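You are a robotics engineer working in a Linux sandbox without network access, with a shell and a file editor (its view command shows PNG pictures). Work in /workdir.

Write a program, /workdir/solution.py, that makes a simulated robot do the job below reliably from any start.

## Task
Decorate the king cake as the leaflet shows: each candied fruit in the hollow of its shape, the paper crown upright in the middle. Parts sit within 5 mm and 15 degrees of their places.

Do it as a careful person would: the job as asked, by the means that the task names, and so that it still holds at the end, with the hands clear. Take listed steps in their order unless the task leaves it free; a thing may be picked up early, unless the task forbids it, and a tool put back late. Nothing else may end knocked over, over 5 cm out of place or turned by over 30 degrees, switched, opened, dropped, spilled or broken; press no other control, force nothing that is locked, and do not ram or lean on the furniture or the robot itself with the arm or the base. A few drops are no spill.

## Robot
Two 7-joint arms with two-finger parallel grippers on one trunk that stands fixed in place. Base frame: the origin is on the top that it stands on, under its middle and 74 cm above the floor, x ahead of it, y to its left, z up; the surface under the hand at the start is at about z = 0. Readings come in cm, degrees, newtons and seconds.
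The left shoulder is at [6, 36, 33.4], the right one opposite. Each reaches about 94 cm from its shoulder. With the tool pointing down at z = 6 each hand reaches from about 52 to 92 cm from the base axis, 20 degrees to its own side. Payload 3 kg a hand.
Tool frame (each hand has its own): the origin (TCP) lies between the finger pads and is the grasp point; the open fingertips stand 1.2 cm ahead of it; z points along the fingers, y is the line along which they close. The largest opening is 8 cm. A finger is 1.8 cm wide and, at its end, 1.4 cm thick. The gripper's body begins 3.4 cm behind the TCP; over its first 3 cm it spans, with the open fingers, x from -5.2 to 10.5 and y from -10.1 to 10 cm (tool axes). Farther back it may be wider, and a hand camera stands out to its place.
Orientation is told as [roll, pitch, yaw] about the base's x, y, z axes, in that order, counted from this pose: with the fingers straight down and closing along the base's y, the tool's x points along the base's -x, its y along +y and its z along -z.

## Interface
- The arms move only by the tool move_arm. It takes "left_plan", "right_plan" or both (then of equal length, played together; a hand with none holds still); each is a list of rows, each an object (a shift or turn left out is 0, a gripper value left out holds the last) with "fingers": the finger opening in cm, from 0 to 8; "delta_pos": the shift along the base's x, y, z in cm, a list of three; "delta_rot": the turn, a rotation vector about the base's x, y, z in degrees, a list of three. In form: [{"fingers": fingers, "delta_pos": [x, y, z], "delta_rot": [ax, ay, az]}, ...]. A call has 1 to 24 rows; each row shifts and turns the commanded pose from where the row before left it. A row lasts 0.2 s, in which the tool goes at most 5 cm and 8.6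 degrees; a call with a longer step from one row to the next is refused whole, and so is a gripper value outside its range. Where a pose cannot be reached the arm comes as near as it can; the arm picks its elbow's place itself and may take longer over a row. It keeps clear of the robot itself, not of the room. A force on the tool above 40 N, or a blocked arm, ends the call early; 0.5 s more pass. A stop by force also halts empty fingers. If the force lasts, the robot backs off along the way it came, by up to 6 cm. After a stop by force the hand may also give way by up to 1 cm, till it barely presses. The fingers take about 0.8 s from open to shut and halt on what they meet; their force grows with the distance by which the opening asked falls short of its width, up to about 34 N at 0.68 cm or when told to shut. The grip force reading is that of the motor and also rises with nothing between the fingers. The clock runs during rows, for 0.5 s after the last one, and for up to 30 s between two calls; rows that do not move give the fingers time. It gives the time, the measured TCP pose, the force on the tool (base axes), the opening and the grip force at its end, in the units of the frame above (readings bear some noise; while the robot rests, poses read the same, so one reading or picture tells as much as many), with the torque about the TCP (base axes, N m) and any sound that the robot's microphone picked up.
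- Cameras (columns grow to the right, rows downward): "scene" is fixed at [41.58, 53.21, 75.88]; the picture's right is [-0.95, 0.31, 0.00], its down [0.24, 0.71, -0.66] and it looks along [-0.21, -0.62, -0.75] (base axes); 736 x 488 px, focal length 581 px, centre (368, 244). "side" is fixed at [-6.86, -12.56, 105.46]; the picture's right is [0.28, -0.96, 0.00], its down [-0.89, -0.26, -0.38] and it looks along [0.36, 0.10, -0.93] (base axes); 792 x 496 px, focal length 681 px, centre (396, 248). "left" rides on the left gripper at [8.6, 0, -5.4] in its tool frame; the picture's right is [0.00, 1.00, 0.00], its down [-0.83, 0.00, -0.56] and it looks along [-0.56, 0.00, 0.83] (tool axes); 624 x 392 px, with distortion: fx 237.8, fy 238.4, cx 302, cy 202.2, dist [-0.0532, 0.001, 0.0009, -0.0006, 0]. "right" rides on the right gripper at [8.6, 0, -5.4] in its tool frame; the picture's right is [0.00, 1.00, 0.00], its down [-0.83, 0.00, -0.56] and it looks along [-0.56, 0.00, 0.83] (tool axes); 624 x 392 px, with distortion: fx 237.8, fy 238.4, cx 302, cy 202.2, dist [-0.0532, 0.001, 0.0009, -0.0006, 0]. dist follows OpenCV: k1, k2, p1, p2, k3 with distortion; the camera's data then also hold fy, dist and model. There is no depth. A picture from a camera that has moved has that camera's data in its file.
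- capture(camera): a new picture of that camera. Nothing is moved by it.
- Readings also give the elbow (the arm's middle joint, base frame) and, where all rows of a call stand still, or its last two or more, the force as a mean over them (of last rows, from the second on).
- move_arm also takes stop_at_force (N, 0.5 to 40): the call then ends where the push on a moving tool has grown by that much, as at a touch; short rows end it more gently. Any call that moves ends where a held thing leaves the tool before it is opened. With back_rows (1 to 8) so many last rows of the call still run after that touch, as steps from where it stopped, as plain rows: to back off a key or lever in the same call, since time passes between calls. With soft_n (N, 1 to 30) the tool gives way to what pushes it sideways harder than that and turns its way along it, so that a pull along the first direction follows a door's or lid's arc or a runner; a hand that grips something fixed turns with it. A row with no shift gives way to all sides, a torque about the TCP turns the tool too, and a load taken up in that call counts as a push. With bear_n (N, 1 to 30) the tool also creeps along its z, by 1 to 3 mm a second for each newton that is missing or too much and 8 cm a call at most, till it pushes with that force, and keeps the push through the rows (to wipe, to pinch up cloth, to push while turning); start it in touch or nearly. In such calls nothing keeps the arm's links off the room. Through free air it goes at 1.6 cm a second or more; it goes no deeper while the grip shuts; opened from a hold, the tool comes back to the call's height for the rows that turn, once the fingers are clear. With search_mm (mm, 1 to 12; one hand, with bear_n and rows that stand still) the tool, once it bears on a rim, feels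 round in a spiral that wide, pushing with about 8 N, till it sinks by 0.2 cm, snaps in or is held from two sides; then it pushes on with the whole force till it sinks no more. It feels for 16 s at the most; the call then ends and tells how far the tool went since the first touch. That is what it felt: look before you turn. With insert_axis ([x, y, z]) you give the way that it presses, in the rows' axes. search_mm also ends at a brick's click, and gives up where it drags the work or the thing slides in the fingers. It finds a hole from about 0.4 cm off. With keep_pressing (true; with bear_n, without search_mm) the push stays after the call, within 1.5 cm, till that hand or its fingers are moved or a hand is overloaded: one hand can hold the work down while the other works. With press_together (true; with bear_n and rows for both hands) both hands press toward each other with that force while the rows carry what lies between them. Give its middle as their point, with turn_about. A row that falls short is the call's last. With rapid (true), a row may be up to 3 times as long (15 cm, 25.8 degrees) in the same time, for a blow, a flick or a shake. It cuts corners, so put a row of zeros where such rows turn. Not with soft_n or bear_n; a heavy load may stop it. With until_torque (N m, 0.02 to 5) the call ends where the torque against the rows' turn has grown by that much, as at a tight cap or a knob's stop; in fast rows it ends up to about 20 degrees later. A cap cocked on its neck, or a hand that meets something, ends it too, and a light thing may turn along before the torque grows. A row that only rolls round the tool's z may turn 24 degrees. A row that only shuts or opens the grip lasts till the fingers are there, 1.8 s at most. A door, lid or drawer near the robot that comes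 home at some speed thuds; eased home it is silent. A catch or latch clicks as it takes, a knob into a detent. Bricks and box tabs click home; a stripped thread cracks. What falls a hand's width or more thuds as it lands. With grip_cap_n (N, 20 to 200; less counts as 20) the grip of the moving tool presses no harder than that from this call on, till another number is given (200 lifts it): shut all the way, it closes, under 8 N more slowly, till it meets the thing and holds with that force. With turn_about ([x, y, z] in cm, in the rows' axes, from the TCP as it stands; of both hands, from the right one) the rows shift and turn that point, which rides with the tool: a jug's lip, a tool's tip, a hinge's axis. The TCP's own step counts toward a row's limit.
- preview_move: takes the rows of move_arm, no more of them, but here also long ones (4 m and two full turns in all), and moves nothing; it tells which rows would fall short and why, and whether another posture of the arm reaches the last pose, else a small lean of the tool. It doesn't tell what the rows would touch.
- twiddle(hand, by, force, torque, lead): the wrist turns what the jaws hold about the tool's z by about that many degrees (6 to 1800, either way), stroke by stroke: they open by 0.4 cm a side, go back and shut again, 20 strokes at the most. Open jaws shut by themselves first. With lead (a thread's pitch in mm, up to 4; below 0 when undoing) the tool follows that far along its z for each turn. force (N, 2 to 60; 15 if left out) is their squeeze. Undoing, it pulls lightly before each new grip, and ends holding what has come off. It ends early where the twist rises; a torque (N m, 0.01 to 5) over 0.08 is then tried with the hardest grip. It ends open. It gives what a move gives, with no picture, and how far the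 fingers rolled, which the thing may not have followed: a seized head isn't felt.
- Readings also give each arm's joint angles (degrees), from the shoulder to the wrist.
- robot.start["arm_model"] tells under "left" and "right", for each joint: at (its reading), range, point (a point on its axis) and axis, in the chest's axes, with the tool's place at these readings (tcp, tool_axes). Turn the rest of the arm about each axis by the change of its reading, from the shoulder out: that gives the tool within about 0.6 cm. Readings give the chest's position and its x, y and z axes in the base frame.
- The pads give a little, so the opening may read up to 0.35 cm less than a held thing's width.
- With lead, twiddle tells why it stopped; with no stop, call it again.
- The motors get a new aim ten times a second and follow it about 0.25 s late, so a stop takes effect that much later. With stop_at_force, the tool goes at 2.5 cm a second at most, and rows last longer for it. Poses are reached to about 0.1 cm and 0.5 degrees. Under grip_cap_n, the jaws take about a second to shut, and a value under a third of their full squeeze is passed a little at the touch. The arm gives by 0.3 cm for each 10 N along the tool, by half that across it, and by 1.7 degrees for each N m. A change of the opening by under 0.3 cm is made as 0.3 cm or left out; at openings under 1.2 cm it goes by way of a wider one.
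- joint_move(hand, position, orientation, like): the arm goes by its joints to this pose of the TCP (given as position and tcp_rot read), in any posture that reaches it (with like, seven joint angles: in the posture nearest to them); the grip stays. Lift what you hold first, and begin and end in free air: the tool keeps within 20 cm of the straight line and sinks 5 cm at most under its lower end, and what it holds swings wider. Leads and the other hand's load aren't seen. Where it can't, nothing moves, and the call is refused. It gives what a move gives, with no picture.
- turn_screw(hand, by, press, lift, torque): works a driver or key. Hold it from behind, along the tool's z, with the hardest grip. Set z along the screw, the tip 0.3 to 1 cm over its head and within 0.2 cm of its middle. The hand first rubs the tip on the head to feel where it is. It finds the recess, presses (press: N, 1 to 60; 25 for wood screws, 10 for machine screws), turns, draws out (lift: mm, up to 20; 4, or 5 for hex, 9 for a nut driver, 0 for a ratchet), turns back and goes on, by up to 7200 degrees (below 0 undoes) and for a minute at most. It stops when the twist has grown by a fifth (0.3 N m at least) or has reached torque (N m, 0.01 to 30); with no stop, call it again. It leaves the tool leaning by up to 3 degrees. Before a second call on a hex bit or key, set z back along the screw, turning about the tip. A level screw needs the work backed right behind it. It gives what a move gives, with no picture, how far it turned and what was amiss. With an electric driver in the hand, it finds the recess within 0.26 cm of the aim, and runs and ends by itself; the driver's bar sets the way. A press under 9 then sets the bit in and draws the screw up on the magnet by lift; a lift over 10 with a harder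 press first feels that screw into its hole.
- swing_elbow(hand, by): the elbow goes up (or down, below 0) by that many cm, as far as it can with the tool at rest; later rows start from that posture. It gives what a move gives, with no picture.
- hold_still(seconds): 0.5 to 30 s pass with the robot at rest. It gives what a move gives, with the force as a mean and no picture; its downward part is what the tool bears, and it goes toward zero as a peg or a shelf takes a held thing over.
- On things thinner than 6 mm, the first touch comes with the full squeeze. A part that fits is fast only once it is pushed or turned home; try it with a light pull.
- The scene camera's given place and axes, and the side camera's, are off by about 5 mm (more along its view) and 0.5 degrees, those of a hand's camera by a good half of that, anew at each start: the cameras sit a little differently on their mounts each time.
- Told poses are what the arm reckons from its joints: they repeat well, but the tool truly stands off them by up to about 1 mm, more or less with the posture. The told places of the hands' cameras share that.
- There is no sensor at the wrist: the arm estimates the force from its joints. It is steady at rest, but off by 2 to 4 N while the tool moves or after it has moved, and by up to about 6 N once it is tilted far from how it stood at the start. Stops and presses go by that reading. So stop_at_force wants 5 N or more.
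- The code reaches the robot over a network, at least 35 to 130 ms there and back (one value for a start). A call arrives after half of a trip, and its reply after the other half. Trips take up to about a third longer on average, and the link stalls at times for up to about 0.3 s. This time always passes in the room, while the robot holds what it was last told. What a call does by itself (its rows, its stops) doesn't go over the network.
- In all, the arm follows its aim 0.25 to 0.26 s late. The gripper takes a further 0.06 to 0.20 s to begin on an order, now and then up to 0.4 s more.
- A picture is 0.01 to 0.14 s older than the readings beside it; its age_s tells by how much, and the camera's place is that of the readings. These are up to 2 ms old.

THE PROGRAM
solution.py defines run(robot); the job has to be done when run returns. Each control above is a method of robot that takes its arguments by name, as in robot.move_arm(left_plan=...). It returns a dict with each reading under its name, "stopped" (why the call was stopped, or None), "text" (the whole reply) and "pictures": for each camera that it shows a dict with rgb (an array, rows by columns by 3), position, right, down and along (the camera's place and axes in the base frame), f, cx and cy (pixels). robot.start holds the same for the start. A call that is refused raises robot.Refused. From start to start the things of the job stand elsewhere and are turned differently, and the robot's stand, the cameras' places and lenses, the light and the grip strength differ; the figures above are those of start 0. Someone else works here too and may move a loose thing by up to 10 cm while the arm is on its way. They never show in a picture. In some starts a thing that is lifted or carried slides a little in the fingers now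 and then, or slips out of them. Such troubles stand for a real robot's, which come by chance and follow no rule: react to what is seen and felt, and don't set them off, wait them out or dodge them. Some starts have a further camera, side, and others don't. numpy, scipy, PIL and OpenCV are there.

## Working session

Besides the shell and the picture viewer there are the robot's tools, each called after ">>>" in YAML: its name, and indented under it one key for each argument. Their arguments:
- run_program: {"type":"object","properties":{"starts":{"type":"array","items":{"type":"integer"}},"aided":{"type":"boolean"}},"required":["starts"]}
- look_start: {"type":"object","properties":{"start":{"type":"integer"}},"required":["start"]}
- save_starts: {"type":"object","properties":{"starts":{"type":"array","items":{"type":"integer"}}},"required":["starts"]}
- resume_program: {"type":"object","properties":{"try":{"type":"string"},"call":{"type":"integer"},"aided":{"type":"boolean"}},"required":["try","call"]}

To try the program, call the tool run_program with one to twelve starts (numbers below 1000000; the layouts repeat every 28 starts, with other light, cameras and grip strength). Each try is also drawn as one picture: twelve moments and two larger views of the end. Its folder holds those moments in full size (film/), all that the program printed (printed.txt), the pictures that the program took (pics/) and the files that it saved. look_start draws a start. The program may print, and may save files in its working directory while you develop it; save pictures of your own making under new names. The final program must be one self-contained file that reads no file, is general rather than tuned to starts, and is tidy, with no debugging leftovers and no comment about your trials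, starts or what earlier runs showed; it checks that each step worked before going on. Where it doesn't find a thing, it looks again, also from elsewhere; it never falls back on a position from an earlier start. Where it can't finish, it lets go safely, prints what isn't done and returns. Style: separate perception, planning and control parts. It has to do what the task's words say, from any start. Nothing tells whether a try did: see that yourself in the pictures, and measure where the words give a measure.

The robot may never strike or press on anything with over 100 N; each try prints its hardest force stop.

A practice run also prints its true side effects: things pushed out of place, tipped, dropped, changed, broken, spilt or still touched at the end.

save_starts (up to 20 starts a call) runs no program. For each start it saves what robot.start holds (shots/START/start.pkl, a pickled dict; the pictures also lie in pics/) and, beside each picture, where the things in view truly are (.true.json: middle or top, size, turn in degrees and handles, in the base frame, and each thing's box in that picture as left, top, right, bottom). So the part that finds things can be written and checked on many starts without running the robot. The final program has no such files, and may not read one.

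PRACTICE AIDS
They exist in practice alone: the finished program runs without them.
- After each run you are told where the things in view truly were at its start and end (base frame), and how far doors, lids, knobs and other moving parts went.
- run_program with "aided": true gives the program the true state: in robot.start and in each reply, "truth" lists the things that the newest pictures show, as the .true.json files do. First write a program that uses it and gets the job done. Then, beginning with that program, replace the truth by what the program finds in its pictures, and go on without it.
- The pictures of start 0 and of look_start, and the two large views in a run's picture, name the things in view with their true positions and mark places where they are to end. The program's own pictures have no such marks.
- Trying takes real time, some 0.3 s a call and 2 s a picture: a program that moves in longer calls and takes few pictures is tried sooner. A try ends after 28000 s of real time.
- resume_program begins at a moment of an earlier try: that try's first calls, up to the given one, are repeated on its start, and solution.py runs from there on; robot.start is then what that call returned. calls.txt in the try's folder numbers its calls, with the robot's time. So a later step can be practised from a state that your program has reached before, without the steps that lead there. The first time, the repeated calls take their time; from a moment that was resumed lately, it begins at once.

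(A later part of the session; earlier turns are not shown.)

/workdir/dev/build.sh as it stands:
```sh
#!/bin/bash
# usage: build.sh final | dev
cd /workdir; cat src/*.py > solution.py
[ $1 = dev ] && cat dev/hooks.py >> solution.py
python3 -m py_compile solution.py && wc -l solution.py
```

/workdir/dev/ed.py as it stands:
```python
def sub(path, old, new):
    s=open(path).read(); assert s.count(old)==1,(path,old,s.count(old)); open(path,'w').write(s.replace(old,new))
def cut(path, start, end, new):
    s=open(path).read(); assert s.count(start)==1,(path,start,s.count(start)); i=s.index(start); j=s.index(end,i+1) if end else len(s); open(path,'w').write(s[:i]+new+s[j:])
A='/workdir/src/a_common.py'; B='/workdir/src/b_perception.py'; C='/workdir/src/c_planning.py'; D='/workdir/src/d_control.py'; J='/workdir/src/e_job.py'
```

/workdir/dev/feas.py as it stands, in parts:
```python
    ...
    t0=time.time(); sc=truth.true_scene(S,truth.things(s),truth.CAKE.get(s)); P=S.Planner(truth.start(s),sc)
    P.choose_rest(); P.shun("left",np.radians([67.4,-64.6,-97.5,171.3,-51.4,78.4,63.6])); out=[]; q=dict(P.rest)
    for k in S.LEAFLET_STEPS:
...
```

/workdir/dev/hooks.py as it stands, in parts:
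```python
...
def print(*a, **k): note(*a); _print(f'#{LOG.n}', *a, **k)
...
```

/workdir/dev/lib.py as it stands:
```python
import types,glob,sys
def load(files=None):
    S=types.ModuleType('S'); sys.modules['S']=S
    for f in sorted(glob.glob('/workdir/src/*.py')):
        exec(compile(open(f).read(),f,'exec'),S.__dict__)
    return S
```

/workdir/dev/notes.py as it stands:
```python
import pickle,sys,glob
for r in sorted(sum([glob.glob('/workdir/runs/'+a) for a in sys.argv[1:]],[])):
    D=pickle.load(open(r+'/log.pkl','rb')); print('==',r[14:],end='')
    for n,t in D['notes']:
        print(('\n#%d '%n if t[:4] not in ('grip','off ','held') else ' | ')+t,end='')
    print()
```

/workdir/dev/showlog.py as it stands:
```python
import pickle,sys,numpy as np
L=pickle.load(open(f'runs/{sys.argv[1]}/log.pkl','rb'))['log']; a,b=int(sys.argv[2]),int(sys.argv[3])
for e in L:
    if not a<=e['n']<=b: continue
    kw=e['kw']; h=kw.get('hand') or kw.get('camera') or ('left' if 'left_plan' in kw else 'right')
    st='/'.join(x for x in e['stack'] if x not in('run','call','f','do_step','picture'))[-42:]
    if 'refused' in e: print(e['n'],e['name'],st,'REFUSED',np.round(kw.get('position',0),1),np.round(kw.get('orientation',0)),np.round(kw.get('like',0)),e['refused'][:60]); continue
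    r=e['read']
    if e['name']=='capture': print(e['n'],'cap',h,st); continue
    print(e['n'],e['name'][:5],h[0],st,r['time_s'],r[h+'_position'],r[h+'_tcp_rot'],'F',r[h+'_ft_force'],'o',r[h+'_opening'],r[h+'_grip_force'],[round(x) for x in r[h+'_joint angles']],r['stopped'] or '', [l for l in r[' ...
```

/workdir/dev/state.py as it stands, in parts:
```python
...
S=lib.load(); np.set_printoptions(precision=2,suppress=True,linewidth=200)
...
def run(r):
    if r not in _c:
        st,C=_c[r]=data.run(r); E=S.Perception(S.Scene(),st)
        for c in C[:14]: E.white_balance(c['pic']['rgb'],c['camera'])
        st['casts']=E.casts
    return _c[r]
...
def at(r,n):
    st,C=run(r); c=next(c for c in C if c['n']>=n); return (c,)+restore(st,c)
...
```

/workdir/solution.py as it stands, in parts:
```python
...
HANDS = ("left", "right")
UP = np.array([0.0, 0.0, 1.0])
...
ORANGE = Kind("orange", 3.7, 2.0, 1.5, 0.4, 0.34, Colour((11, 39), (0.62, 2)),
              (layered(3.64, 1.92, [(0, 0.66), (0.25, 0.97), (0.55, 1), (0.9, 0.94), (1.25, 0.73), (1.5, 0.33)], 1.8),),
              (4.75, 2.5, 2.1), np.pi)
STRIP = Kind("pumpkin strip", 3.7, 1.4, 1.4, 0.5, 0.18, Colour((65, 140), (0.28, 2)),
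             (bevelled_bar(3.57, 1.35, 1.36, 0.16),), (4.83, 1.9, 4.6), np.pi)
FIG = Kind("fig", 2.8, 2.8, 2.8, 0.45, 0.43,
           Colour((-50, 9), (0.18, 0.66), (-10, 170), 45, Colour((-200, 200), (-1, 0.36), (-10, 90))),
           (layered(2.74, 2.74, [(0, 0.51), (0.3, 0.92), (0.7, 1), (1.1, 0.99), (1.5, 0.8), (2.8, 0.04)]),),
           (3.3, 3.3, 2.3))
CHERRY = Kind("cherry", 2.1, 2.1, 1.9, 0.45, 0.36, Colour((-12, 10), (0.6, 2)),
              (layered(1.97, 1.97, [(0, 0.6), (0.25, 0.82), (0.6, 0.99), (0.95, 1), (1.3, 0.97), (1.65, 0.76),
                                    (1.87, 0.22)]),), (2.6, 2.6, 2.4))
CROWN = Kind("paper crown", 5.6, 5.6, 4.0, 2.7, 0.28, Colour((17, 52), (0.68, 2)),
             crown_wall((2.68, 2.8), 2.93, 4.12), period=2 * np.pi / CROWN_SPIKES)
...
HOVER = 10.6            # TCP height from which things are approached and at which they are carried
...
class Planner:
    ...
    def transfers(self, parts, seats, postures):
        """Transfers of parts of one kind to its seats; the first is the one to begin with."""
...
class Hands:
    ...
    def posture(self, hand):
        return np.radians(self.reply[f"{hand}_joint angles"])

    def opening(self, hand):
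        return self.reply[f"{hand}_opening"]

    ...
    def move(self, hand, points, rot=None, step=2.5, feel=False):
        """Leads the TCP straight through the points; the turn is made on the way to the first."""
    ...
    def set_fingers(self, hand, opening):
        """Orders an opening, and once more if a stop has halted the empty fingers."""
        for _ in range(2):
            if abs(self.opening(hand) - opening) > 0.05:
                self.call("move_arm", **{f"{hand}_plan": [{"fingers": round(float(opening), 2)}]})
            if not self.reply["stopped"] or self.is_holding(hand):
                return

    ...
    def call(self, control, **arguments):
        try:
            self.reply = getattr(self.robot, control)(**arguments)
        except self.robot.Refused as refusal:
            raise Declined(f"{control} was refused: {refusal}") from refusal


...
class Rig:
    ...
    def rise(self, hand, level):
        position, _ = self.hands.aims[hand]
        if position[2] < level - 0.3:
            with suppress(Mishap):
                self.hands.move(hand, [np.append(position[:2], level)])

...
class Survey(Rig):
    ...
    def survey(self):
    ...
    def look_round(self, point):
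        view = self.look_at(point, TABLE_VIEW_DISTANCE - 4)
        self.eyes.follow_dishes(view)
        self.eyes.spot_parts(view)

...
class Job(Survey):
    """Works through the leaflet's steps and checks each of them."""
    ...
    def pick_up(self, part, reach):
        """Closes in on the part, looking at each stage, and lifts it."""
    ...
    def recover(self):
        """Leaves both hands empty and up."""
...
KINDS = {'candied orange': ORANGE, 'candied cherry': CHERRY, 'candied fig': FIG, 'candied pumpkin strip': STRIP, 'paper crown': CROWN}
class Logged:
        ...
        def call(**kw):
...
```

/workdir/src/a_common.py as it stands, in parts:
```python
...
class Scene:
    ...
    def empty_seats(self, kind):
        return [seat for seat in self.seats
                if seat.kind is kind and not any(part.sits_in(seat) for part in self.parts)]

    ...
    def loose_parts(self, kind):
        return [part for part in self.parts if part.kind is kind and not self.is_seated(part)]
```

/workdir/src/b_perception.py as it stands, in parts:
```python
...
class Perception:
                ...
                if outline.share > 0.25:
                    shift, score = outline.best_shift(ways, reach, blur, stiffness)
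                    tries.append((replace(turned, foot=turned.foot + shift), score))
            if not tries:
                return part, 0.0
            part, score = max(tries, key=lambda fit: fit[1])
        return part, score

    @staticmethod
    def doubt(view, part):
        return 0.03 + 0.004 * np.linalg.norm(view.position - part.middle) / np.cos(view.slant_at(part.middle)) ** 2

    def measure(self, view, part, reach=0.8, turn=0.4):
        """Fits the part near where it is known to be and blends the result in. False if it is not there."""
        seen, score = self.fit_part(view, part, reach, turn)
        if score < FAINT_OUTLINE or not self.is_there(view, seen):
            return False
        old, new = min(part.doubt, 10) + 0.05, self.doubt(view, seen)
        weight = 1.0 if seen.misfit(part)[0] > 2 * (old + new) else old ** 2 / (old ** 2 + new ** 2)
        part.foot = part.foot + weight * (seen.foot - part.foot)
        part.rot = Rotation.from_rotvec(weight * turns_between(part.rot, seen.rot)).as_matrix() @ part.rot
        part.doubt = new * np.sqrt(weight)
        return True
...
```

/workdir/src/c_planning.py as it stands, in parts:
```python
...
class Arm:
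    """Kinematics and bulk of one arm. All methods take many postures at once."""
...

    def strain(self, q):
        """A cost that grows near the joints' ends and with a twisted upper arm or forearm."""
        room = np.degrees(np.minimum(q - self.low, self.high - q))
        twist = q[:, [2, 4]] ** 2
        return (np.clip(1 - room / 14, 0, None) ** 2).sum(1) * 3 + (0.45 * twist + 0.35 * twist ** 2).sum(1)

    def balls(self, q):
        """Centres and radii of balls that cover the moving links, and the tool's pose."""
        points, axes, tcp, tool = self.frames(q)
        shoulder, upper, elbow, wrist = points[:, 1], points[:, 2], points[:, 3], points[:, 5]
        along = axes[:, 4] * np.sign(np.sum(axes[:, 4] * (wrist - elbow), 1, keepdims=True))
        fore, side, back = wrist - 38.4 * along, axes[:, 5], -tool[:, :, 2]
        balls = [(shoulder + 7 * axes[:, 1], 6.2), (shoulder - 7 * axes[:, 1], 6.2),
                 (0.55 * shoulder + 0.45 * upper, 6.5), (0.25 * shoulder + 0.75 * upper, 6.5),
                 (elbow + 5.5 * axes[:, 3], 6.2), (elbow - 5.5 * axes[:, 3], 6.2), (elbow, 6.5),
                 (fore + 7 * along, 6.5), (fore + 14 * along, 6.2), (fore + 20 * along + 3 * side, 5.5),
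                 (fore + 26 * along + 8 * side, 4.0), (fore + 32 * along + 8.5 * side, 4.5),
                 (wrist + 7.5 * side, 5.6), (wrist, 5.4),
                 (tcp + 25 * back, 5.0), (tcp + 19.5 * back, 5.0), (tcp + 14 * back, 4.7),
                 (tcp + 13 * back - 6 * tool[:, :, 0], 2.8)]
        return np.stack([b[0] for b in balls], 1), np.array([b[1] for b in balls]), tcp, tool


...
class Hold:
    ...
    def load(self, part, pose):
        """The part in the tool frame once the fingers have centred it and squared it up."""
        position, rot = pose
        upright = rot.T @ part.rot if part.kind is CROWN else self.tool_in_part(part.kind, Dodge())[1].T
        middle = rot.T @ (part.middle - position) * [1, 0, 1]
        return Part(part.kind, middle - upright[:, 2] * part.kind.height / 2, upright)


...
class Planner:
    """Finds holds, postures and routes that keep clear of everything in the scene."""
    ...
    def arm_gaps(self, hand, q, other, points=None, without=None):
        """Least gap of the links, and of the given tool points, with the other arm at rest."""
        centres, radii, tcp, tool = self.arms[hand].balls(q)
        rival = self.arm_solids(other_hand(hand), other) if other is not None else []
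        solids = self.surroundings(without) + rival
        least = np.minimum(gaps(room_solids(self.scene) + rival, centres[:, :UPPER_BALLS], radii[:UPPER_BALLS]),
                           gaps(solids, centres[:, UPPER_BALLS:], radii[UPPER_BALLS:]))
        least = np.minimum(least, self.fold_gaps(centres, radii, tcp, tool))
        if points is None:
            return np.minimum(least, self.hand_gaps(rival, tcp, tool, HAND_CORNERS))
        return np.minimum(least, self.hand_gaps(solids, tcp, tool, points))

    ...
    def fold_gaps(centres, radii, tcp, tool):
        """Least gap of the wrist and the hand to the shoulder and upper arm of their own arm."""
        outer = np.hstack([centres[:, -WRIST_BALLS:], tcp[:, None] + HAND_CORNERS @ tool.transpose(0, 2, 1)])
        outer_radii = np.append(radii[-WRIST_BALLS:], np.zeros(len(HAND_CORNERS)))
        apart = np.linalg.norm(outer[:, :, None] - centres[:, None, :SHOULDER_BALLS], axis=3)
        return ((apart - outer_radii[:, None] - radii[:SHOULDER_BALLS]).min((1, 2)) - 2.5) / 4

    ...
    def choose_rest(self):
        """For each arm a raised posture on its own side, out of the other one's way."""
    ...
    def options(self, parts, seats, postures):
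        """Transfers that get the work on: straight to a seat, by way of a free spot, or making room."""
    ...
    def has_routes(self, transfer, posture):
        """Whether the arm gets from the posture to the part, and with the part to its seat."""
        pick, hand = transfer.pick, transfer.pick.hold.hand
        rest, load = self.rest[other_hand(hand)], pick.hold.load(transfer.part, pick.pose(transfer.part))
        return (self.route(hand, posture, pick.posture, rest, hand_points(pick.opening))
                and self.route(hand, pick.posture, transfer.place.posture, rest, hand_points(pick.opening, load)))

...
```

```bash
cd /workdir/dev; python3 - <<'EOF'
from ed import *
sub(C,'''    def balls(self, q):
''','''    @staticmethod
    def bend_left(q):
        """Degrees that the elbow may still bend: with the upper arm twisted, the wrist meets the shoulder sooner."""
        return 165 + 60 * (1 - np.abs(np.sin(q[:, 2]))) - np.degrees(q[:, 3])

    def balls(self, q):
''')
sub(C,'''        least = np.minimum(least, self.fold_gaps(centres, radii, tcp, tool))
''','''        least = np.min([least, self.fold_gaps(centres, radii, tcp, tool), Arm.bend_left(q) / 3], 0)
''')
EOF
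sed -i 's/ P.shun("left",np.radians(\[67.4,-64.6,-97.5,171.3,-51.4,78.4,63.6\]));//' feas.py; cd /workdir; export OMP_NUM_THREADS=1; (python3 dev/feas.py 18 19 $(seq 0 11) > /tmp/fa.txt 2>&1 &) ; python3 dev/feas.py $(seq 12 17) $(seq 20 27) > /tmp/fb.txt 2>&1; sleep 100; cat /tmp/fa.txt /tmp/fb.txt
```

```text
18 l+42:11a2 l-20:5 r-10:5 | r+0:2a2 l+30:8a2 l+0:1 | l+42:11 r+0:1 r-10:2 | l+10:3a2 l-20:3 l+30:6 | SPOT-pap r+42:8/2(f0.0) l-20:11a2(f1.5) | 35s
19 l+30:6a2 l+10:2 r+20:4 | r-10:3 l+20:3a2 l-10:3 | l+30:6 l+0:1 r+0:1 | l+20:5a2 l+0:2 l+20:3 | SPOT-pap r+42:11a2/2(f0.0) l+0:7a2(f1.5) | 28s
0 l+30:6a2 l+0:1 r+10:4 | r+0:1 r+30:7 r+0:1 | r+0:2 r+0:1 l-20:3a2 | r+20:5 r+0:1 r+10:2 | r+30:16/2(f1.5) | 21s
1 l+42:10a2 r+30:6 r+0:1 | r+10:2/2 r-20:3a2 l+20:12a2 | l+30:5 l+20:3 r-20:3 | r+42:8 r+10:2a2 r+20:3 | r+0:7a2(f1.5) | 26s
2 l+20:4a2 l+0:1 r+30:7 | l-10:2a2 l+20:3 l+0:6a2 | l-10:2 l+30:5 l+10:2 | l+0:1 l-10:2 r+42:7 | r+30:14(f1.5) | 35s
3 x l-10:4a3/2 l+20:4 SPOT-fig l+42:6 SPOT-ora l+42E:20/2 r+20:3 | r+0:1 l+30:6 l+10:2 | l+0:1 l+0:1 r+0:1 | l-10:2a2 l+30:5 l+42:7 | r+30:14a2/2(f1.5) | 63s
4 l+30:6a2 l-10:2 r+10:3 | r+0:1 l+20:3a2 l+0:2 | l+30:6 r+0:1 r+0:1 | l+0:2a2 l+0:2 l+20:3 | r+10:9(f1.5) | 22s
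5 l+42:11 l+10:5 l-10:3 | l+30:5 l+0:3a2/2 r+30:10 | l+0:1a2 l+30:6 l+10:2 | l+20:3 l+30:5 r+42:9 | r+0:7a2(f1.5) | 29s
6 l+30:7 l-10:2 r+0:3 | r+0:1/2 l-20:4 l+0:2 | l+42:8 r+0:1 r+0:1 | l+10:3a2 l+10:2 l-20:4 | r+30:11(f1.5) | 26s
7 l+30:6a2 l+10:6a2 l+10:3 | l+20:4 l+20:5 l+0:2a2/2 | l+0:1 l+42:7 l+10:2 | l+10:2 l+20:3 r+42:8 | r-10:12a2(f1.5) | 32s
8 l+30:6a2 l+10:4a2/2 l+10:2 | l+20:3 l+10:2 r+0:1/2 | r+0:1 l+30:5a2 l+10:2a2 | l-10:2 l+10:2 l+20:3 | r+10:8(f1.5) | 22s
9 r+30:8a2 r+0:2 l+0:2a2 | r+42:8a2 r+30:7 r+0:1 | r+0:1 r+30:7 r-10:3 | r+30:6 r+0:1 l+10:2a2 | r+20:10a2(f1.5) | 22s
10 l+20:4a2 l+10:5/2 l+0:1 | l+10:2 l+20:6 l+10:4a2 | l-10:2 l+20:4 l+10:2 | l+0:1 l+10:2 r+42:8 | r+30:12(f1.5) | 27s
11 l+0:2a2 r+30:8 r+10:2 | r+0:1 r+30:10 r+30:7 | r+0:1 r+30:7 r+20:3 | r+30:6 r+0:1 l+10:2a2 | r+20:9a2/2(f1.5) | 22s
12 l+20:3 l+0:3/2 l+0:1 | l+0:1 l+10:3 r+10:2 | r-10:2 l+10:3 l+0:1 | l+10:4 l+0:1a2 l+0:2 | r+0:7/2(f1.5) | 21s
13 l+20:3a2 l+0:1 r+20:4 | r+30:6 r+0:1 l+0:1 | r+10:2 r+0:2 r+20:3 | r+30:5 l+0:1a2/2 l+0:1 | r+0:11a2(f1.5) | 22s
14 l+20:4a2 l+0:3 l+0:2 | l+10:2 l+20:7 r-10:3 | l+0:1a2 l+20:5 l-10:2 | l+20:6 l+0:1 l+10:2 | r+30:12a2(f1.5) | 23s
15 l+30:7a2 l+10:4a2/2 l+0:1 | l-10:2 l+10:2 r+0:1 | r+0:1 l-20:4a2 l+0:1 | l-10:2 l+10:2 l+20:3 | r-10:8/2(f1.5) | 22s
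16 l+30:6a2 l+0:4 l+0:1 | l+10:3 l+10:7 l-10:2 | l+0:2 l+30:5 l+10:2 | l+20:6/2 l+0:2 l+20:3 | r+10:9(f1.5) | 24s
17 r-10:4 r+0:3 SPOT-fig l+30:5 SPOT-ora l+42E:14 l+20:5 | l+30:6 l-10:3 r+0:1 | r+0:1 l-10:2a2 l+10:2 | l-20:4 l-20:5 l+42:7 | r+0:7(f1.5) | 49s
20 l+0:1a2 r+30:8 r+10:2 | r+42:8 r+10:3 r+30:7 | r+10:3 r+30:6 r+0:2 | r+30:6 r+0:1 l+10:2a2 | r+20:9(f1.5) | 22s
21 r+30:6a2 r+0:4 r+0:2 | r+30:5 r+10:4 r+0:1 | r+0:2 r+30:6 r+0:1 | r+20:4 r+0:1/2 r-20:3a2 | r-10:9(f1.5) | 22s
22 l+20:4a2 l+0:3 l+0:1 | l+10:2 l+10:3 l-10:2 | l+0:2 l+20:3 l+0:1 | l+20:5 l+0:1 l+10:2 | r+10:9(f1.5) | 22s
23 l+42:11a2 l-20:4 r+20:5 | r-10:2a2 l+30:5a2 l+20:4 | l+42:9 l+10:3 r+10:2 | r+30:5 l-20:3a2 l+30:5 | NONE | 86s
24 r+0:3a2 r+0:3 l+10:3 | l+0:1 l-10:7a2/2 r+0:1/2 | r+0:1 l+10:2 l+10:2/2 | r-20:4 r+0:1 r+0:1 | r-20:9(f1.5) | 24s
25 l+30:9a2 r+10:3 r+0:1 | r+0:2 r-20:4 r+0:1 | r+0:1 r+20:4/2 r+10:2 | r-20:4 r+10:2 r+20:3 | r+0:7a2(f1.5) | 22s
26 l+30:10 l+10:3a2/2 l+10:2 | l+20:3 l+0:1 r+0:1 | r+0:1 l+30:5a2 l+0:1a2 | l-10:2 l+10:3 l+20:4 | r+0:7/2(f1.5) | 22s
27 l+20:4 l+0:4/2 l+0:1 | l+10:2 l+10:3 r-20:3 | r+10:2 l-20:3a2 l+0:1 | l+20:5 l+0:1 l-10:2 | r+0:7(f1.5) | 21s
```

```bash
cd /workdir/dev; python3 notes.py 034_start107 | cut -c1-150 | tail -7; cd ..; python3 dev/showlog.py 034_start107 276 300 | cut -c1-200; cat > /tmp/f23.py <<'EOF'
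from state import *
import time
for r,n in (('034_start107',281),('034_start74',199),('021_start79',285)):
    st,C=run(r); c,sc,E,v=at(r,n); P=S.Planner(st,sc); P.choose_rest()
    k=S.FIG if '74' in r else S.CROWN
    print(r,[p.foot for p in sc.loose_parts(k)])
    t0=time.time()
    for i,t in zip(range(5),P.options(sc.loose_parts(k),sc.empty_seats(k),dict(P.rest))):
        print(t.pick.hold,round(t.cost,1),round(t.onward,1),t.seat in sc.seats,np.degrees(t.pick.posture).round(),bool(P.has_routes(t,P.rest[t.pick.hold.hand])),round(time.time()-t0))
EOF
cd dev; OMP_NUM_THREADS=1 PYTHONPATH=.:$PYTHONPATH python3 /tmp/f23.py
```

```text
#238 cherry r+30 c6 [ 27.52 -33.54] | grip 1.92 9.1N | off [-0.07  0.04  0.  ] 0
#272 paper >spot r+42 c25 [  3.   -12.59] | grip 5.37 10.5N | off [0.05 0.12 0.  ] 0
#296 paper  l-20 c9 [ 28.75 -27.84] | grip 5.22 23.4N | held None
#310 Trying again: the paper crown has slipped out of the fingers.
#314 paper  l-20 c9 [ 28.8  -27.89] | grip 5.37 4.5N | held [-0.16 -0.   -0.17] | held [ 0.12 -0.    0.13] | off [-0.06 -0.09  0.  ] 0
#338 The cake is decorated.
#338 pics 126 cpu 95 sim 493.4
276 joint r out/pick_up/travel/swing/joint_move/arrive 408.5 [3.28, -12.55, 12.84] [-8.9, 41.5, -39.5] F [0.3, 2.5, -0.6] o 6.93 0.0 [-27, 65, 95, 168, 121, -26, -18]  
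277 cap right decorate/carry_out/pick_up/sight/look
278 move_ r corate/carry_out/pick_up/move/arrive/drive 410.2 [3.28, -12.59, 6.0] [-9.2, 41.7, -39.6] F [2.0, 1.2, -2.0] o 6.93 0.1 [-14, 52, 76, 165, 117, -9, -24]  
279 cap right decorate/carry_out/pick_up/sight/look
280 move_ r corate/carry_out/pick_up/move/arrive/drive 412.1 [3.33, -12.63, 4.16] [-9.2, 41.6, -41.1] F [2.6, 0.8, -2.6] o 6.93 0.1 [-8, 47, 70, 165, 117, -1, -23]  
281 cap right decorate/carry_out/pick_up/look
282 move_ r /carry_out/pick_up/grip_gently/set_fingers 413.6 [3.33, -12.63, 4.17] [-9.2, 41.6, -41.1] F [2.4, 0.5, -2.6] o 5.37 10.5 [-8, 47, 70, 165, 117, -2, -23]  
283 move_ r corate/carry_out/pick_up/move/arrive/drive 414.6 [3.31, -12.67, 6.93] [-9.2, 41.6, -41.2] F [2.2, 0.1, -3.6] o 5.1 20.9 [-17, 52, 79, 167, 118, -9, -22] stopped in row 2 (right hand): the 
284 move_ r corate/carry_out/pick_up/move/arrive/drive 415.7 [3.38, -12.65, 12.86] [-9.2, 41.6, -41.2] F [2.4, 1.4, -2.1] o 5.1 21.4 [-28, 59, 94, 167, 129, -22, -27]  
285 cap right decorate/carry_out/pick_up/look
286 joint r er/set_down/travel/swing/joint_move/arrive 418.1 [43.44, 3.57, 29.36] [53.8, 35.2, -29.3] F [2.7, 1.3, -2.0] o 5.1 21.3 [-42, 65, 102, 132, 99, -22, -29]  
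287 joint r er/set_down/travel/swing/joint_move/arrive 420.0 [35.61, 5.63, 14.07] [46.4, 26.6, 1.7] F [2.2, 1.9, -1.8] o 5.1 21.3 [-18, 29, 63, 139, 66, 27, -11]  
288 joint r er/set_down/travel/swing/joint_move/arrive 421.9 [29.83, -11.32, 20.58] [16.5, 39.0, 10.3] F [1.9, 1.5, -3.3] o 5.1 21.7 [6, -6, 25, 146, 32, 75, 7]  
289 joint r er/set_down/travel/swing/joint_move/arrive 423.3 [28.93, -27.88, 12.82] [0.3, 41.9, 15.2] F [2.7, 0.3, -0.8] o 5.1 21.3 [14, -1, 4, 156, 2, 67, 1]  
290 cap right e/carry_out/deliver/set_down/aim_load/look
291 move_ r rry_out/deliver/set_down/move/arrive/drive 425.2 [28.97, -27.87, 5.78] [0.3, 41.9, 15.1] F [1.9, 0.2, -0.7] o 5.1 21.5 [19, 12, -1, 154, 3, 55, 0]  
292 cap right e/carry_out/deliver/set_down/aim_load/look
293 move_ r rry_out/deliver/set_down/move/arrive/drive 426.8 [28.96, -27.84, 4.88] [0.3, 41.9, 15.2] F [1.5, 1.5, -0.6] o 5.07 20.3 [19, 14, 0, 154, 3, 54, 0] stopped in row 2 (right hand): the force 
294 move_ r ate/carry_out/deliver/set_down/set_fingers 427.8 [28.98, -27.89, 4.87] [0.3, 41.9, 15.2] F [1.5, 1.6, -0.9] o 5.88 0.0 [19, 14, 0, 154, 3, 54, 0]  
295 move_ r rry_out/deliver/set_down/move/arrive/drive 429.5 [28.88, -27.98, 13.79] [0.3, 41.8, 15.2] F [2.0, 1.5, -1.1] o 5.88 0.1 [18, -3, 0, 156, 2, 69, 1]  
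296 cap right decorate/carry_out/deliver/set_down/look
297 joint r ick_up/park/travel/swing/joint_move/arrive 434.3 [39.81, -48.32, 36.08] [-0.1, 0.1, -110.2] F [0.9, 0.4, -0.6] o 5.88 0.1 [-20, -35, 0, 148, 0, 67, 90]  
298 move_ l decorate/carry_out/pick_up/set_fingers 435.5 [37.19, 53.95, 36.02] [0.0, 0.0, 120.2] F [-0.6, 0.3, -0.5] o 6.84 0.1 [-30, -35, 0, 148, 0, 67, 90]  
299 joint l out/pick_up/travel/swing/joint_move/arrive 438.7 [49.49, -7.71, 27.79] [-2.0, -10.3, -53.3] F [0.7, 1.1, -0.6] o 6.84 0.1 [21, 11, 24, 116, -2, 43, -8]  
300 joint l out/pick_up/travel/swing/joint_move/arrive 440.2 [28.75, -27.81, 12.78] [-0.1, -20.1, -107.0] F [-0.3, -0.1, -0.2] o 6.84 0.0 [41, 36, 29, 110, -8, 22, -37]  
034_start107 [array([  3.01, -12.65,   0.  ])]
034_start74 [array([21.16, 27.24,  0.4 ])]
Hold(hand='left', lean_degrees=-10, by_ends=False) 28.8 1.7 False [ 100.   19.  -82.  162. -145.  -31.  -43.] True 28
Hold(hand='left', lean_degrees=-10, by_ends=False) 28.8 1.7 False [ 100.   19.  -82.  162. -145.  -31.  -43.] True 28
Hold(hand='left', lean_degrees=-10, by_ends=False) 28.9 1.7 False [ 100.   19.  -82.  162. -145.  -31.  -43.] True 28
Hold(hand='left', lean_degrees=-10, by_ends=False) 30.7 0.0 True [ 100.   19.  -82.  162. -145.  -31.  -43.] True 28
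Hold(hand='left', lean_degrees=-10, by_ends=False) 31.4 0.0 True [ 100.   19.  -82.  162. -145.  -31.  -43.] True 28
021_start79 []Traceback (most recent call last):
  File "/tmp/f23.py", line 8, in <module>
    for i,t in zip(range(5),P.options(sc.loose_parts(k),sc.empty_seats(k),dict(P.rest))):
               ~~~^^^^^^^^^^^^^^^^^^^^^^^^^^^^^^^^^^^^^^^^^^^^^^^^^^^^^^^^^^^^^^^^^^^^^^
  File "/workdir/src/c_planning.py", line 584, in options
    for option in plan(parts, seats, postures):
                  ~~~~^^^^^^^^^^^^^^^^^^^^^^^^
  File "/workdir/src/c_planning.py", line 526, in transfers
    kind, is_final = parts[0].kind, any(seat in self.scene.seats for seat in seats)
                     ~~~~~^^^
IndexError: list index out of range
```

```bash
cd /workdir/dev; python3 - <<'EOF'
from ed import *
cut(C,'''    def strain(self, q):''','''    def balls(self, q):''','''    def strain(self, q):
        """A cost that grows near the joints' ends, with a twisted upper arm or forearm, and in a cramped fold."""
        room = np.degrees(np.minimum(q - self.low, self.high - q))
        twist = q[:, [2, 4]] ** 2
        cramp = np.degrees(q[:, 3]) - 164 - 60 * (1 - np.abs(np.sin(q[:, 2])))    # the wrist meets the shoulder
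        return (3 * (np.clip(1 - room / 14, 0, None) ** 2).sum(1) + (0.45 * twist + 0.35 * twist ** 2).sum(1)
                + 25 * np.clip(cramp / 3, 0, 1))

''')
sub(C,'''        least = np.min([least, self.fold_gaps(centres, radii, tcp, tool), Arm.bend_left(q) / 3], 0)
''','''        least = np.minimum(least, self.fold_gaps(centres, radii, tcp, tool))
''')
EOF
sed -i "s/,('021_start79',285)//" /tmp/f23.py; OMP_NUM_THREADS=1 PYTHONPATH=.:$PYTHONPATH python3 /tmp/f23.py; cd ..; OMP_NUM_THREADS=1 python3 dev/feas.py 23 18 3 17
```

```text
034_start107 [array([  3.01, -12.65,   0.  ])]
Hold(hand='right', lean_degrees=20, by_ends=False) 46.8 7.2 False [-10.  46. 104. 167. 120. -30.   9.] False 37
Hold(hand='right', lean_degrees=20, by_ends=False) 46.8 7.2 False [-10.  46. 104. 167. 120. -30.   9.] False 39
Hold(hand='right', lean_degrees=20, by_ends=False) 46.8 9.0 False [-10.  46. 104. 167. 120. -30.   9.] False 40
Hold(hand='right', lean_degrees=20, by_ends=False) 46.9 9.0 False [-10.  46. 104. 167. 120. -30.   9.] False 42
Hold(hand='right', lean_degrees=20, by_ends=False) 46.9 9.0 False [-10.  46. 104. 167. 120. -30.   9.] False 43
034_start74 [array([21.16, 27.24,  0.4 ])]
Hold(hand='left', lean_degrees=-10, by_ends=False) 28.8 1.7 False [ 100.   19.  -82.  162. -145.  -31.  -43.] True 29
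Hold(hand='left', lean_degrees=-10, by_ends=False) 28.8 1.7 False [ 100.   19.  -82.  162. -145.  -31.  -43.] True 29
Hold(hand='left', lean_degrees=-10, by_ends=False) 28.9 1.7 False [ 100.   19.  -82.  162. -145.  -31.  -43.] True 29
Hold(hand='left', lean_degrees=-10, by_ends=False) 30.7 0.0 True [ 100.   19.  -82.  162. -145.  -31.  -43.] True 29
Hold(hand='left', lean_degrees=-10, by_ends=False) 31.4 0.0 True [ 100.   19.  -82.  162. -145.  -31.  -43.] True 29
23 l+42:11a2 l-20:4 r+20:5 | r-10:2a2 l+30:5a2 l+20:4 | l+42:9 l+10:3 r+10:2 | r+30:5 l-20:3a2 l+30:5 | x x x x x x x x x x x x x x x x x x SPOT-pap r+30:53a2/X(f-0.1) l+30:11a2(f1.5) | 93s
18 l+42:11a2 l-20:5 r-10:5 | r+0:2a2 l+30:8a2 l+0:1 | l+42:11 r+0:1 r-10:2 | l+10:3a2 l-20:3 l+30:6 | SPOT-pap r+42:8/2(f0.0) l-20:11a2(f1.5) | 37s
3 x r+20:4 l+20:4a2 SPOT-fig l+42:6 SPOT-ora l+42E:20/2 r+20:3 | r+0:1 l+30:6 l+10:2 | l+0:1 l+0:1 r+0:1 | l-10:2a2 l+30:5 l+42:7 | r+30:14a2/2(f1.5) | 59s
17 r-10:4 r+0:3 SPOT-fig l+30:5 SPOT-ora l+42E:14 l+20:5 | l+30:6 l-10:3 r+0:1 | r+0:1 l-10:2a2 l+10:2 | l-20:4 l-20:5 l+42:7 | r+0:7(f1.5) | 50s
```

```bash
cd /workdir/dev; cat > /tmp/q5.py <<'EOF'
import pickle,glob,numpy as np,collections
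rows=set();msg=collections.Counter()
for r in sorted(glob.glob('/workdir/runs/0*')):
    try: D=pickle.load(open(r+'/log.pkl','rb')); L=D['log']
    except Exception: continue
    for e in L:
        if e['name']=='joint_move' and e['kw'].get('like') is not None:
            q=np.array(e['kw']['like']); cr=q[3]-164-60*(1-abs(np.sin(np.radians(q[2]))))
            if 'refused' in e: msg[e['refused'][:80]]+=1
            if cr>0: rows.add((int(q[5]),'REF' if 'refused' in e else 'ok',round(cr),r[14:],tuple(q.round().astype(int).tolist())))
print(msg)
for r in sorted(rows): print(*r)
EOF
python3 /tmp/q5.py
```

```text
Counter({'it found no way there; nothing moved': 133})
-30 ok 2 021_start79 (-12, 47, 106, 168, 119, -30, -169)
-29 ok 5 034_start107 (-27, 68, 95, 169, 116, -29, -15)
-28 ok 4 021_start79 (-27, 67, 95, 169, 119, -28, -28)
-1 ok 1 021_start79 (0, 30, 70, 169, 83, -1, -3)
17 ok 1 021_start79 (9, 0, 74, 167, 93, 18, -110)
22 REF 1 034_start74 (81, -14, -77, 167, -98, 22, 5)
48 REF 3 034_start74 (71, -31, -75, 169, -75, 48, 29)
49 REF 2 036_start74 (89, -31, -66, 171, -78, 50, -4)
61 REF 3 036_start74 (90, -37, -66, 172, -64, 62, 6)
61 REF 4 034_start74 (66, -39, -74, 170, -64, 62, 41)
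71 REF 5 036_start74 (-68, 13, 88, 169, -45, 72, 5)
71 REF 6 034_start74 (70, -67, -100, 171, -52, 72, 73)
71 ok 4 036_start74 (-92, 42, 113, 173, -45, 72, 21)
71 ok 9 036_start74 (76, -56, -88, 173, -44, 71, 55)
72 REF 6 032_start74 (70, -67, -101, 171, -52, 72, 73)
72 REF 6 036_start74 (-83, 32, 105, 172, -47, 72, 12)
72 REF 6 036_start74 (70, -67, -101, 171, -52, 72, 73)
73 REF 6 036_start74 (-74, 24, 95, 170, -47, 73, 9)
73 REF 7 032_start74 (-84, 47, 99, 172, -54, 73, 30)
73 REF 7 034_start74 (-84, 47, 99, 172, -54, 73, 30)
73 REF 7 036_start74 (-84, 47, 99, 172, -54, 73, 30)
74 REF 1 036_start74 (-58, 8, 75, 167, -47, 75, 3)
75 REF 6 032_start74 (71, -55, -80, 171, -54, 75, 50)
75 REF 7 032_start74 (97, -49, -82, 171, -55, 75, 31)
75 REF 7 034_start74 (97, -49, -82, 171, -56, 76, 31)
76 REF 6 036_start74 (-87, 47, 107, 172, -52, 77, 22)
76 REF 7 014_start31 (68, -62, -96, 171, -50, 77, 61)
76 ok 3 032_start73 (81, -61, -87, 167, -47, 76, 63)
76 ok 4 036_start74 (73, -65, -93, 168, -50, 76, 66)
77 REF 8 036_start74 (85, -59, -87, 173, -52, 78, 46)
77 ok 3 032_start74 (72, -49, -70, 170, -55, 77, 38)
77 ok 4 034_start74 (52, -52, -77, 170, -55, 78, 68)
77 ok 5 034_start74 (64, -51, -77, 171, -56, 78, 56)
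78 REF 7 032_start73 (88, -68, -99, 171, -53, 78, 68)
78 ok 0 036_start74 (76, -61, -85, 164, -47, 79, 57)
79 REF 7 036_start74 (-84, 51, 103, 172, -57, 80, 23)
79 REF 8 036_start74 (93, -55, -84, 172, -55, 80, 33)
81 REF 6 034_start74 (77, -55, -80, 171, -59, 82, 46)
83 ok 3 034_start74 (-87, 34, 97, 167, -44, 84, 32)
84 REF 4 034_start74 (-84, 42, 96, 168, -51, 85, 30)
86 REF 7 034_start74 (-77, 59, 95, 172, -65, 86, 26)
86 REF 7 036_start74 (-77, 59, 95, 172, -65, 87, 26)
89 REF 7 034_start74 (103, -63, -86, 171, -67, 90, 27)
90 REF 7 036_start74 (104, -63, -86, 171, -67, 90, 27)
91 REF 3 032_start74 (86, -59, -72, 170, -64, 92, 27)
92 REF 4 034_start74 (87, -59, -73, 170, -65, 92, 26)
102 REF 7 034_start74 (-74, 75, 91, 171, -74, 103, 25)
106 REF 3 032_start73 (-69, 79, 84, 167, -63, 106, 39)
108 REF 7 032_start73 (-73, 89, 85, 171, -72, 108, 50)
109 REF 7 032_start74 (107, -82, -90, 172, -77, 110, 25)
110 REF 7 034_start74 (107, -83, -91, 172, -77, 111, 25)
111 REF 7 036_start74 (107, -84, -91, 172, -78, 111, 25)
112 REF 2 034_start74 (-69, 62, 87, 166, -76, 112, 26)
```

```bash
cd /workdir/dev; python3 - <<'EOF'
from ed import *
sub(C,'''+ 25 * np.clip(cramp / 3, 0, 1))''','''+ 25 * np.clip(cramp / 3, 0, 1) * (q[:, 5] > 0.3))''')
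EOF
OMP_NUM_THREADS=1 PYTHONPATH=.:$PYTHONPATH python3 /tmp/f23.py; cd ..; OMP_NUM_THREADS=1 python3 dev/feas.py 23; cat dev/gexp4.py | head -50
```

```text
034_start107 [array([  3.01, -12.65,   0.  ])]
Hold(hand='right', lean_degrees=42, by_ends=False) 27.5 9.0 False [-25.  69.  94. 168. 118. -30. -29.] True 36
Hold(hand='right', lean_degrees=42, by_ends=False) 27.5 9.6 False [-25.  69.  94. 168. 118. -30. -29.] True 37
Hold(hand='right', lean_degrees=42, by_ends=False) 27.6 9.6 False [-25.  69.  94. 168. 118. -30. -29.] True 38
Hold(hand='right', lean_degrees=42, by_ends=False) 27.6 9.0 False [-25.  69.  94. 168. 118. -30. -29.] True 39
Hold(hand='right', lean_degrees=42, by_ends=False) 27.6 9.6 False [-25.  69.  94. 168. 118. -30. -29.] True 40
034_start74 [array([21.16, 27.24,  0.4 ])]
Hold(hand='left', lean_degrees=-10, by_ends=False) 28.8 1.7 False [ 100.   19.  -82.  162. -145.  -31.  -43.] True 28
Hold(hand='left', lean_degrees=-10, by_ends=False) 28.8 1.7 False [ 100.   19.  -82.  162. -145.  -31.  -43.] True 28
Hold(hand='left', lean_degrees=-10, by_ends=False) 28.9 1.7 False [ 100.   19.  -82.  162. -145.  -31.  -43.] True 28
Hold(hand='left', lean_degrees=-10, by_ends=False) 30.7 0.0 True [ 100.   19.  -82.  162. -145.  -31.  -43.] True 28
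Hold(hand='left', lean_degrees=-10, by_ends=False) 31.4 0.0 True [ 100.   19.  -82.  162. -145.  -31.  -43.] True 29
23 l+42:11a2 l-20:4 r+20:5 | r-10:2a2 l+30:5a2 l+20:4 | l+42:9 l+10:3 r+10:2 | r+30:5 l-20:3a2 l+30:5 | x x x x x x x x x x x x x x x SPOT-pap r+42:28a2/4(f0.0) l+30:11a2(f1.5) | 94s
import random, collections
def run(robot):
    h=min(('left','right'),key=lambda h:robot.start[h+'_position'][2]); t=[robot.start['time_s']]; R=random.Random(1)
    def rd(r):
        dt=r['time_s']-t[0]; t[0]=r['time_s']
        return (r[h+'_opening'],r[h+'_grip_force'],round(dt,1),bool(r['stopped']))
    def call(rows,**kw): return rd(robot.move_arm(**{h+'_plan':rows},**kw))
    W=round(robot.start[h+'_opening']-1.3,1); f=open('out.txt','w')
    for name,n,rows,kw in TESTS:
        o=[]
        for k in range(n):
            call([{'fingers':round(W+R.uniform(.9,1.5),2)}])
            o.append((call(rows,**kw),rd(robot.hold_still(seconds=0.5))))
        bad=[x for x in o if max(x[0][1],x[1][1])>LIM or x[0][3] or x[1][3]]
        print(name,'latched',len(bad),'of',n,sorted(collections.Counter((x[1][0],round(x[1][1])) for x in o if x not in bad).items()),bad[:5],file=f,flush=True)
    call([{'fingers':W+1.3}])
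```

```bash
cd /workdir; dev/build.sh dev; cat >> solution.py <<'EOF'

def _drops(j):
    j.survey(); k = 0
    for kind in (FIG, CHERRY, ORANGE, STRIP, CROWN):
        for part in j.scene.loose_parts(kind):
            try:
                postures = {hand: j.hands.posture(hand) for hand in HANDS}
                if part not in j.scene.parts: continue
                t = next(iter(j.planner.transfers([part], j.scene.empty_seats(kind), postures)), None)
                if t is None: continue
                h = t.pick.hold.hand; foot = part.foot.copy(); j.pick_up(part, t.pick)
                k += 1; down = (0, 3, 5)[k % 3]
                if down: j.hands.move(h, [j.hands.aims[h][0] - down * UP])
                j.hands.set_fingers(h, j.hands.opening(h) + 0.9); del j.loads[h]
                j.hands.call('hold_still', seconds=1.5); j.rise(h, HOVER + 2)
                j.look_round(foot)
                T = min((t for t in LOG.truth if KINDS.get(t['name']) is kind), key=lambda t: np.linalg.norm(np.array(t['centre']) - foot))
                print(kind.name[:6], 'lean', t.pick.hold.lean_degrees, 'fall', 8.4 - down, 'moved', np.array(T['centre']) - foot, 'tilt', T.get('tilt'), 'seen', [p.foot[:2] - T['centre'][:2] for p in j.scene.parts if np.linalg.norm(p.foot[:2] - T['centre'][:2]) < 2])
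            except Mishap as m: print(m); j.recover()
Job.decorate = _drops
EOF
```

```text
2088 solution.py
```

>>> run_program:
  starts: [112,116]
  aided: true

```text
start 112: the program ran to its end; ended at 403 s after 266 calls; force stops 0; side effects: none; picture: runs/037_start112/film.png
truly, at the start (base frame, cm): candied orange middle [25.5, 19.3, 1.2], turned 29.0 degrees; candied cherry middle [29.9, -40.5, 1.4], turned -3.0 degrees; candied pumpkin strip middle [32.6, 14.2, 1.1], turned 21.0 degrees; candied fig middle [39.9, -32.0, 1.8], turned -13.0 degrees; candied orange middle [35.5, -39.4, 1.2], turned 33.0 degrees; candied cherry middle [36.5, 21.7, 1.4], turned 31.0 degrees; candied pumpkin strip middle [28.4, -33.9, 1.1], turned 35.0 degrees; candied fig middle [26.4, 13.0, 1.8], turned -3.0 degrees; candied orange middle [37.9, 15.2, 1.2], turned -4.0 degrees; candied cherry middle [31.1, 20.3, 1.4], turned 11.0 degrees; candied pumpkin strip middle [41.2, -38.3, 1.1], turned -11.0 degrees; candied fig middle [34.3, -32.8, 1.8], turned 28.0 degrees; paper crown middle [19.9, -57.4, 2.0], turned 5.0 degrees; leaflet middle [61.4, -4.2, 13.3], turned -94.0 degrees; king cake middle [33.7, -8.0, 2.8], turned -90.0 degrees; fruit dish middle [34.7, -36.2, 0.6], turned -78.0 degrees
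truly, at the end (base frame, cm): candied orange middle [25.4, 19.5, 1.2], turned 28.0 degrees; candied cherry middle [29.9, -40.5, 1.4], turned 2.0 degrees; candied pumpkin strip middle [32.5, 14.2, 1.1], turned 20.0 degrees; candied fig middle [39.9, -31.9, 1.8], turned -11.0 degrees; candied orange middle [35.6, -39.3, 1.2], turned 32.0 degrees; candied cherry middle [36.4, 21.7, 1.4], turned 32.0 degrees; candied pumpkin strip middle [28.3, -33.9, 1.1], turned 36.0 degrees; candied fig middle [26.4, 12.9, 1.8], turned -5.0 degrees; candied orange middle [38.0, 15.3, 1.2], turned -4.0 degrees; candied cherry middle [31.1, 20.4, 1.4], turned 17.0 degrees; candied pumpkin strip middle [41.3, -38.3, 1.1], turned -11.0 degrees; candied fig middle [34.3, -32.8, 1.8], turned 27.0 degrees; paper crown middle [19.9, -57.4, 2.0], turned 5.0 degrees; cinnamon shaker middle [34.7, 45.5, 4.1], turned -90.0 degrees; silver sieve middle [34.2, 55.0, 1.2], turned -90.0 degrees; brown cap middle [25.2, 46.0, 0.8], turned 90.0 degrees
#49 fig lean 0 fall 5.4 moved [-0.09  0.05  1.4 ] tilt 0 seen [array([ 0.14, -0.05])]
#69 fig lean -20 fall 3.4000000000000004 moved [ 0.06 -0.06  1.4 ] tilt 0 seen [array([-0.17,  0.11])]
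#86 fig lean 0 fall 8.4 moved [ 0.11 -0.17  1.4 ] tilt 0 seen [array([0.  , 0.11])]
#103 cherry lean 20 fall 5.4 moved [ 0.07 -0.01  1.  ] tilt 0 seen [array([-0.07,  0.04])]
#122 cherry lean 0 fall 3.4000000000000004 moved [-0.12 -0.14  1.  ] tilt 0 seen [array([-0.04,  0.08])]
#141 cherry lean 10 fall 8.4 moved [0.06 0.   1.  ] tilt 0 seen [array([-0.08,  0.09])]
#158 orange lean 20 fall 5.4 moved [0.09 0.12 0.8 ] tilt 0 seen [array([-0.06, -0.02])]
#176 orange lean 0 fall 3.4000000000000004 moved [0.09 0.09 0.8 ] tilt 0 seen [array([-0.07, -0.01])]
#195 orange lean 0 fall 8.4 moved [-0.04  0.09  0.8 ] tilt 0 seen [array([0.01, 0.05])]
#197 the right arm has no clear route
#213 pumpki lean 0 fall 5.4 moved [0.07 0.   0.7 ] tilt 0 seen [array([-0.14, -0.03])]
#232 pumpki lean 0 fall 3.4000000000000004 moved [-0.07 -0.02  0.7 ] tilt 0 seen [array([-0.03, -0.04])]
#249 pumpki lean 20 fall 8.4 moved [-0.01 -0.03  0.7 ] tilt 0 seen [array([-0.05, -0.01])]
#265 paper  lean 42 fall 5.4 moved [0.07 0.05 2.  ] tilt 0 seen [array([1.38, 1.44]), array([ 0.08, -0.15])]
#266 Not done: 3 x orange.
#266 Not done: 3 x pumpkin strip.
#266 Not done: 3 x fig.
#266 Not done: 3 x cherry.
#266 Not done: 1 x paper crown.
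#266 pics 80 cpu 54 sim 403.1

start 116: the program ran to its end; ended at 394 s after 247 calls; force stops 0; side effects: none; picture: runs/037_start116/film.png
truly, at the start (base frame, cm): candied orange middle [28.9, 34.1, 1.2], turned 0.0 degrees; candied cherry middle [30.1, -25.0, 1.4], turned -19.0 degrees; candied pumpkin strip middle [32.5, 26.2, 1.1], turned -9.0 degrees; candied fig middle [42.2, -19.6, 1.8], turned -29.0 degrees; candied orange middle [35.8, -25.6, 1.2], turned 16.0 degrees; candied cherry middle [39.6, 30.9, 1.4], turned 2.0 degrees; candied pumpkin strip middle [30.5, -18.3, 1.1], turned 19.0 degrees; candied fig middle [26.6, 28.2, 1.8], turned -33.0 degrees; candied orange middle [37.7, 24.5, 1.2], turned -33.0 degrees; candied cherry middle [34.3, 32.3, 1.4], turned -19.0 degrees; candied pumpkin strip middle [41.6, -26.1, 1.1], turned -28.0 degrees; candied fig middle [36.5, -18.8, 1.8], turned 12.0 degrees; paper crown middle [35.8, -38.7, 2.0], turned -174.0 degrees; leaflet middle [62.2, 3.0, 13.3], turned -89.0 degrees; king cake middle [33.7, 2.0, 2.8], turned -90.0 degrees; fruit dish middle [33.3, 29.3, 0.6], turned -108.0 degrees
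truly, at the end (base frame, cm): candied orange middle [28.9, 34.1, 1.2], turned 0.0 degrees; candied cherry middle [30.1, -25.0, 1.4], turned -22.0 degrees; candied pumpkin strip middle [32.6, 26.2, 1.1], turned -8.0 degrees; candied fig middle [42.3, -19.6, 1.8], turned -27.0 degrees; candied orange middle [35.8, -25.5, 1.2], turned 16.0 degrees; candied cherry middle [39.6, 30.8, 1.4], turned -1.0 degrees; candied pumpkin strip middle [30.5, -18.3, 1.1], turned 19.0 degrees; candied fig middle [26.6, 28.1, 1.8], turned -34.0 degrees; candied orange middle [37.8, 24.5, 1.2], turned -33.0 degrees; candied cherry middle [34.2, 32.3, 1.4], turned -11.0 degrees; candied pumpkin strip middle [41.6, -26.0, 1.1], turned -28.0 degrees; candied fig middle [36.5, -18.9, 1.8], turned 14.0 degrees; paper crown middle [35.8, -38.7, 2.0], turned -174.0 degrees; cinnamon shaker middle [34.7, 55.5, 4.1], turned -90.0 degrees; leaflet middle [57.1, 79.0, 13.3], turned -90.0 degrees; silver sieve middle [34.2, 65.0, 1.2], turned -90.0 degrees
#47 fig lean 0 fall 5.4 moved [0.15 0.08 1.4 ] tilt 0 seen [array([-0.12,  0.02])]
#63 fig lean 0 fall 3.4000000000000004 moved [-0.02  0.06  1.4 ] tilt 0 seen [array([ 0.05, -0.09])]
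#79 fig lean 30 fall 8.4 moved [ 0.08 -0.09  1.4 ] tilt 0 seen [array([-0.06, -0.01])]
#97 cherry lean 0 fall 5.4 moved [ 0.   -0.04  1.  ] tilt 0 seen [array([0.07, 0.03])]
#115 cherry lean 0 fall 3.4000000000000004 moved [-0.04 -0.09  1.  ] tilt 0 seen [array([ 0.02, -0.1 ])]
#130 cherry lean 20 fall 8.4 moved [-0.03  0.09  1.  ] tilt 0 seen [array([ 0.04, -0.04])]
#147 orange lean -10 fall 5.4 moved [-0.04  0.08  0.8 ] tilt 0 seen [array([ 0.05, -0.  ])]
#164 orange lean 10 fall 3.4000000000000004 moved [0.03 0.06 0.8 ] tilt 0 seen [array([-0.04, -0.09])]
#179 orange lean 30 fall 8.4 moved [-0.01 -0.04  0.8 ] tilt 0 seen [array([-0.04,  0.05])]
#196 pumpki lean 0 fall 5.4 moved [-0.04  0.08  0.7 ] tilt 0 seen [array([ 0.02, -0.05])]
#213 pumpki lean 20 fall 3.4000000000000004 moved [0.02 0.02 0.7 ] tilt 0 seen [array([ 0.03, -0.07])]
#230 pumpki lean 0 fall 8.4 moved [-0.02 -0.06  0.7 ] tilt 0 seen [array([0.07, 0.03])]
#246 paper  lean -10 fall 5.4 moved [0.05 0.1  2.  ] tilt 0 seen [array([ 0.11, -0.12])]
#247 Not done: 3 x orange.
#247 Not done: 3 x pumpkin strip.
#247 Not done: 3 x fig.
#247 Not done: 3 x cherry.
#247 Not done: 1 x paper crown.
#247 pics 80 cpu 47 sim 393.6
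```

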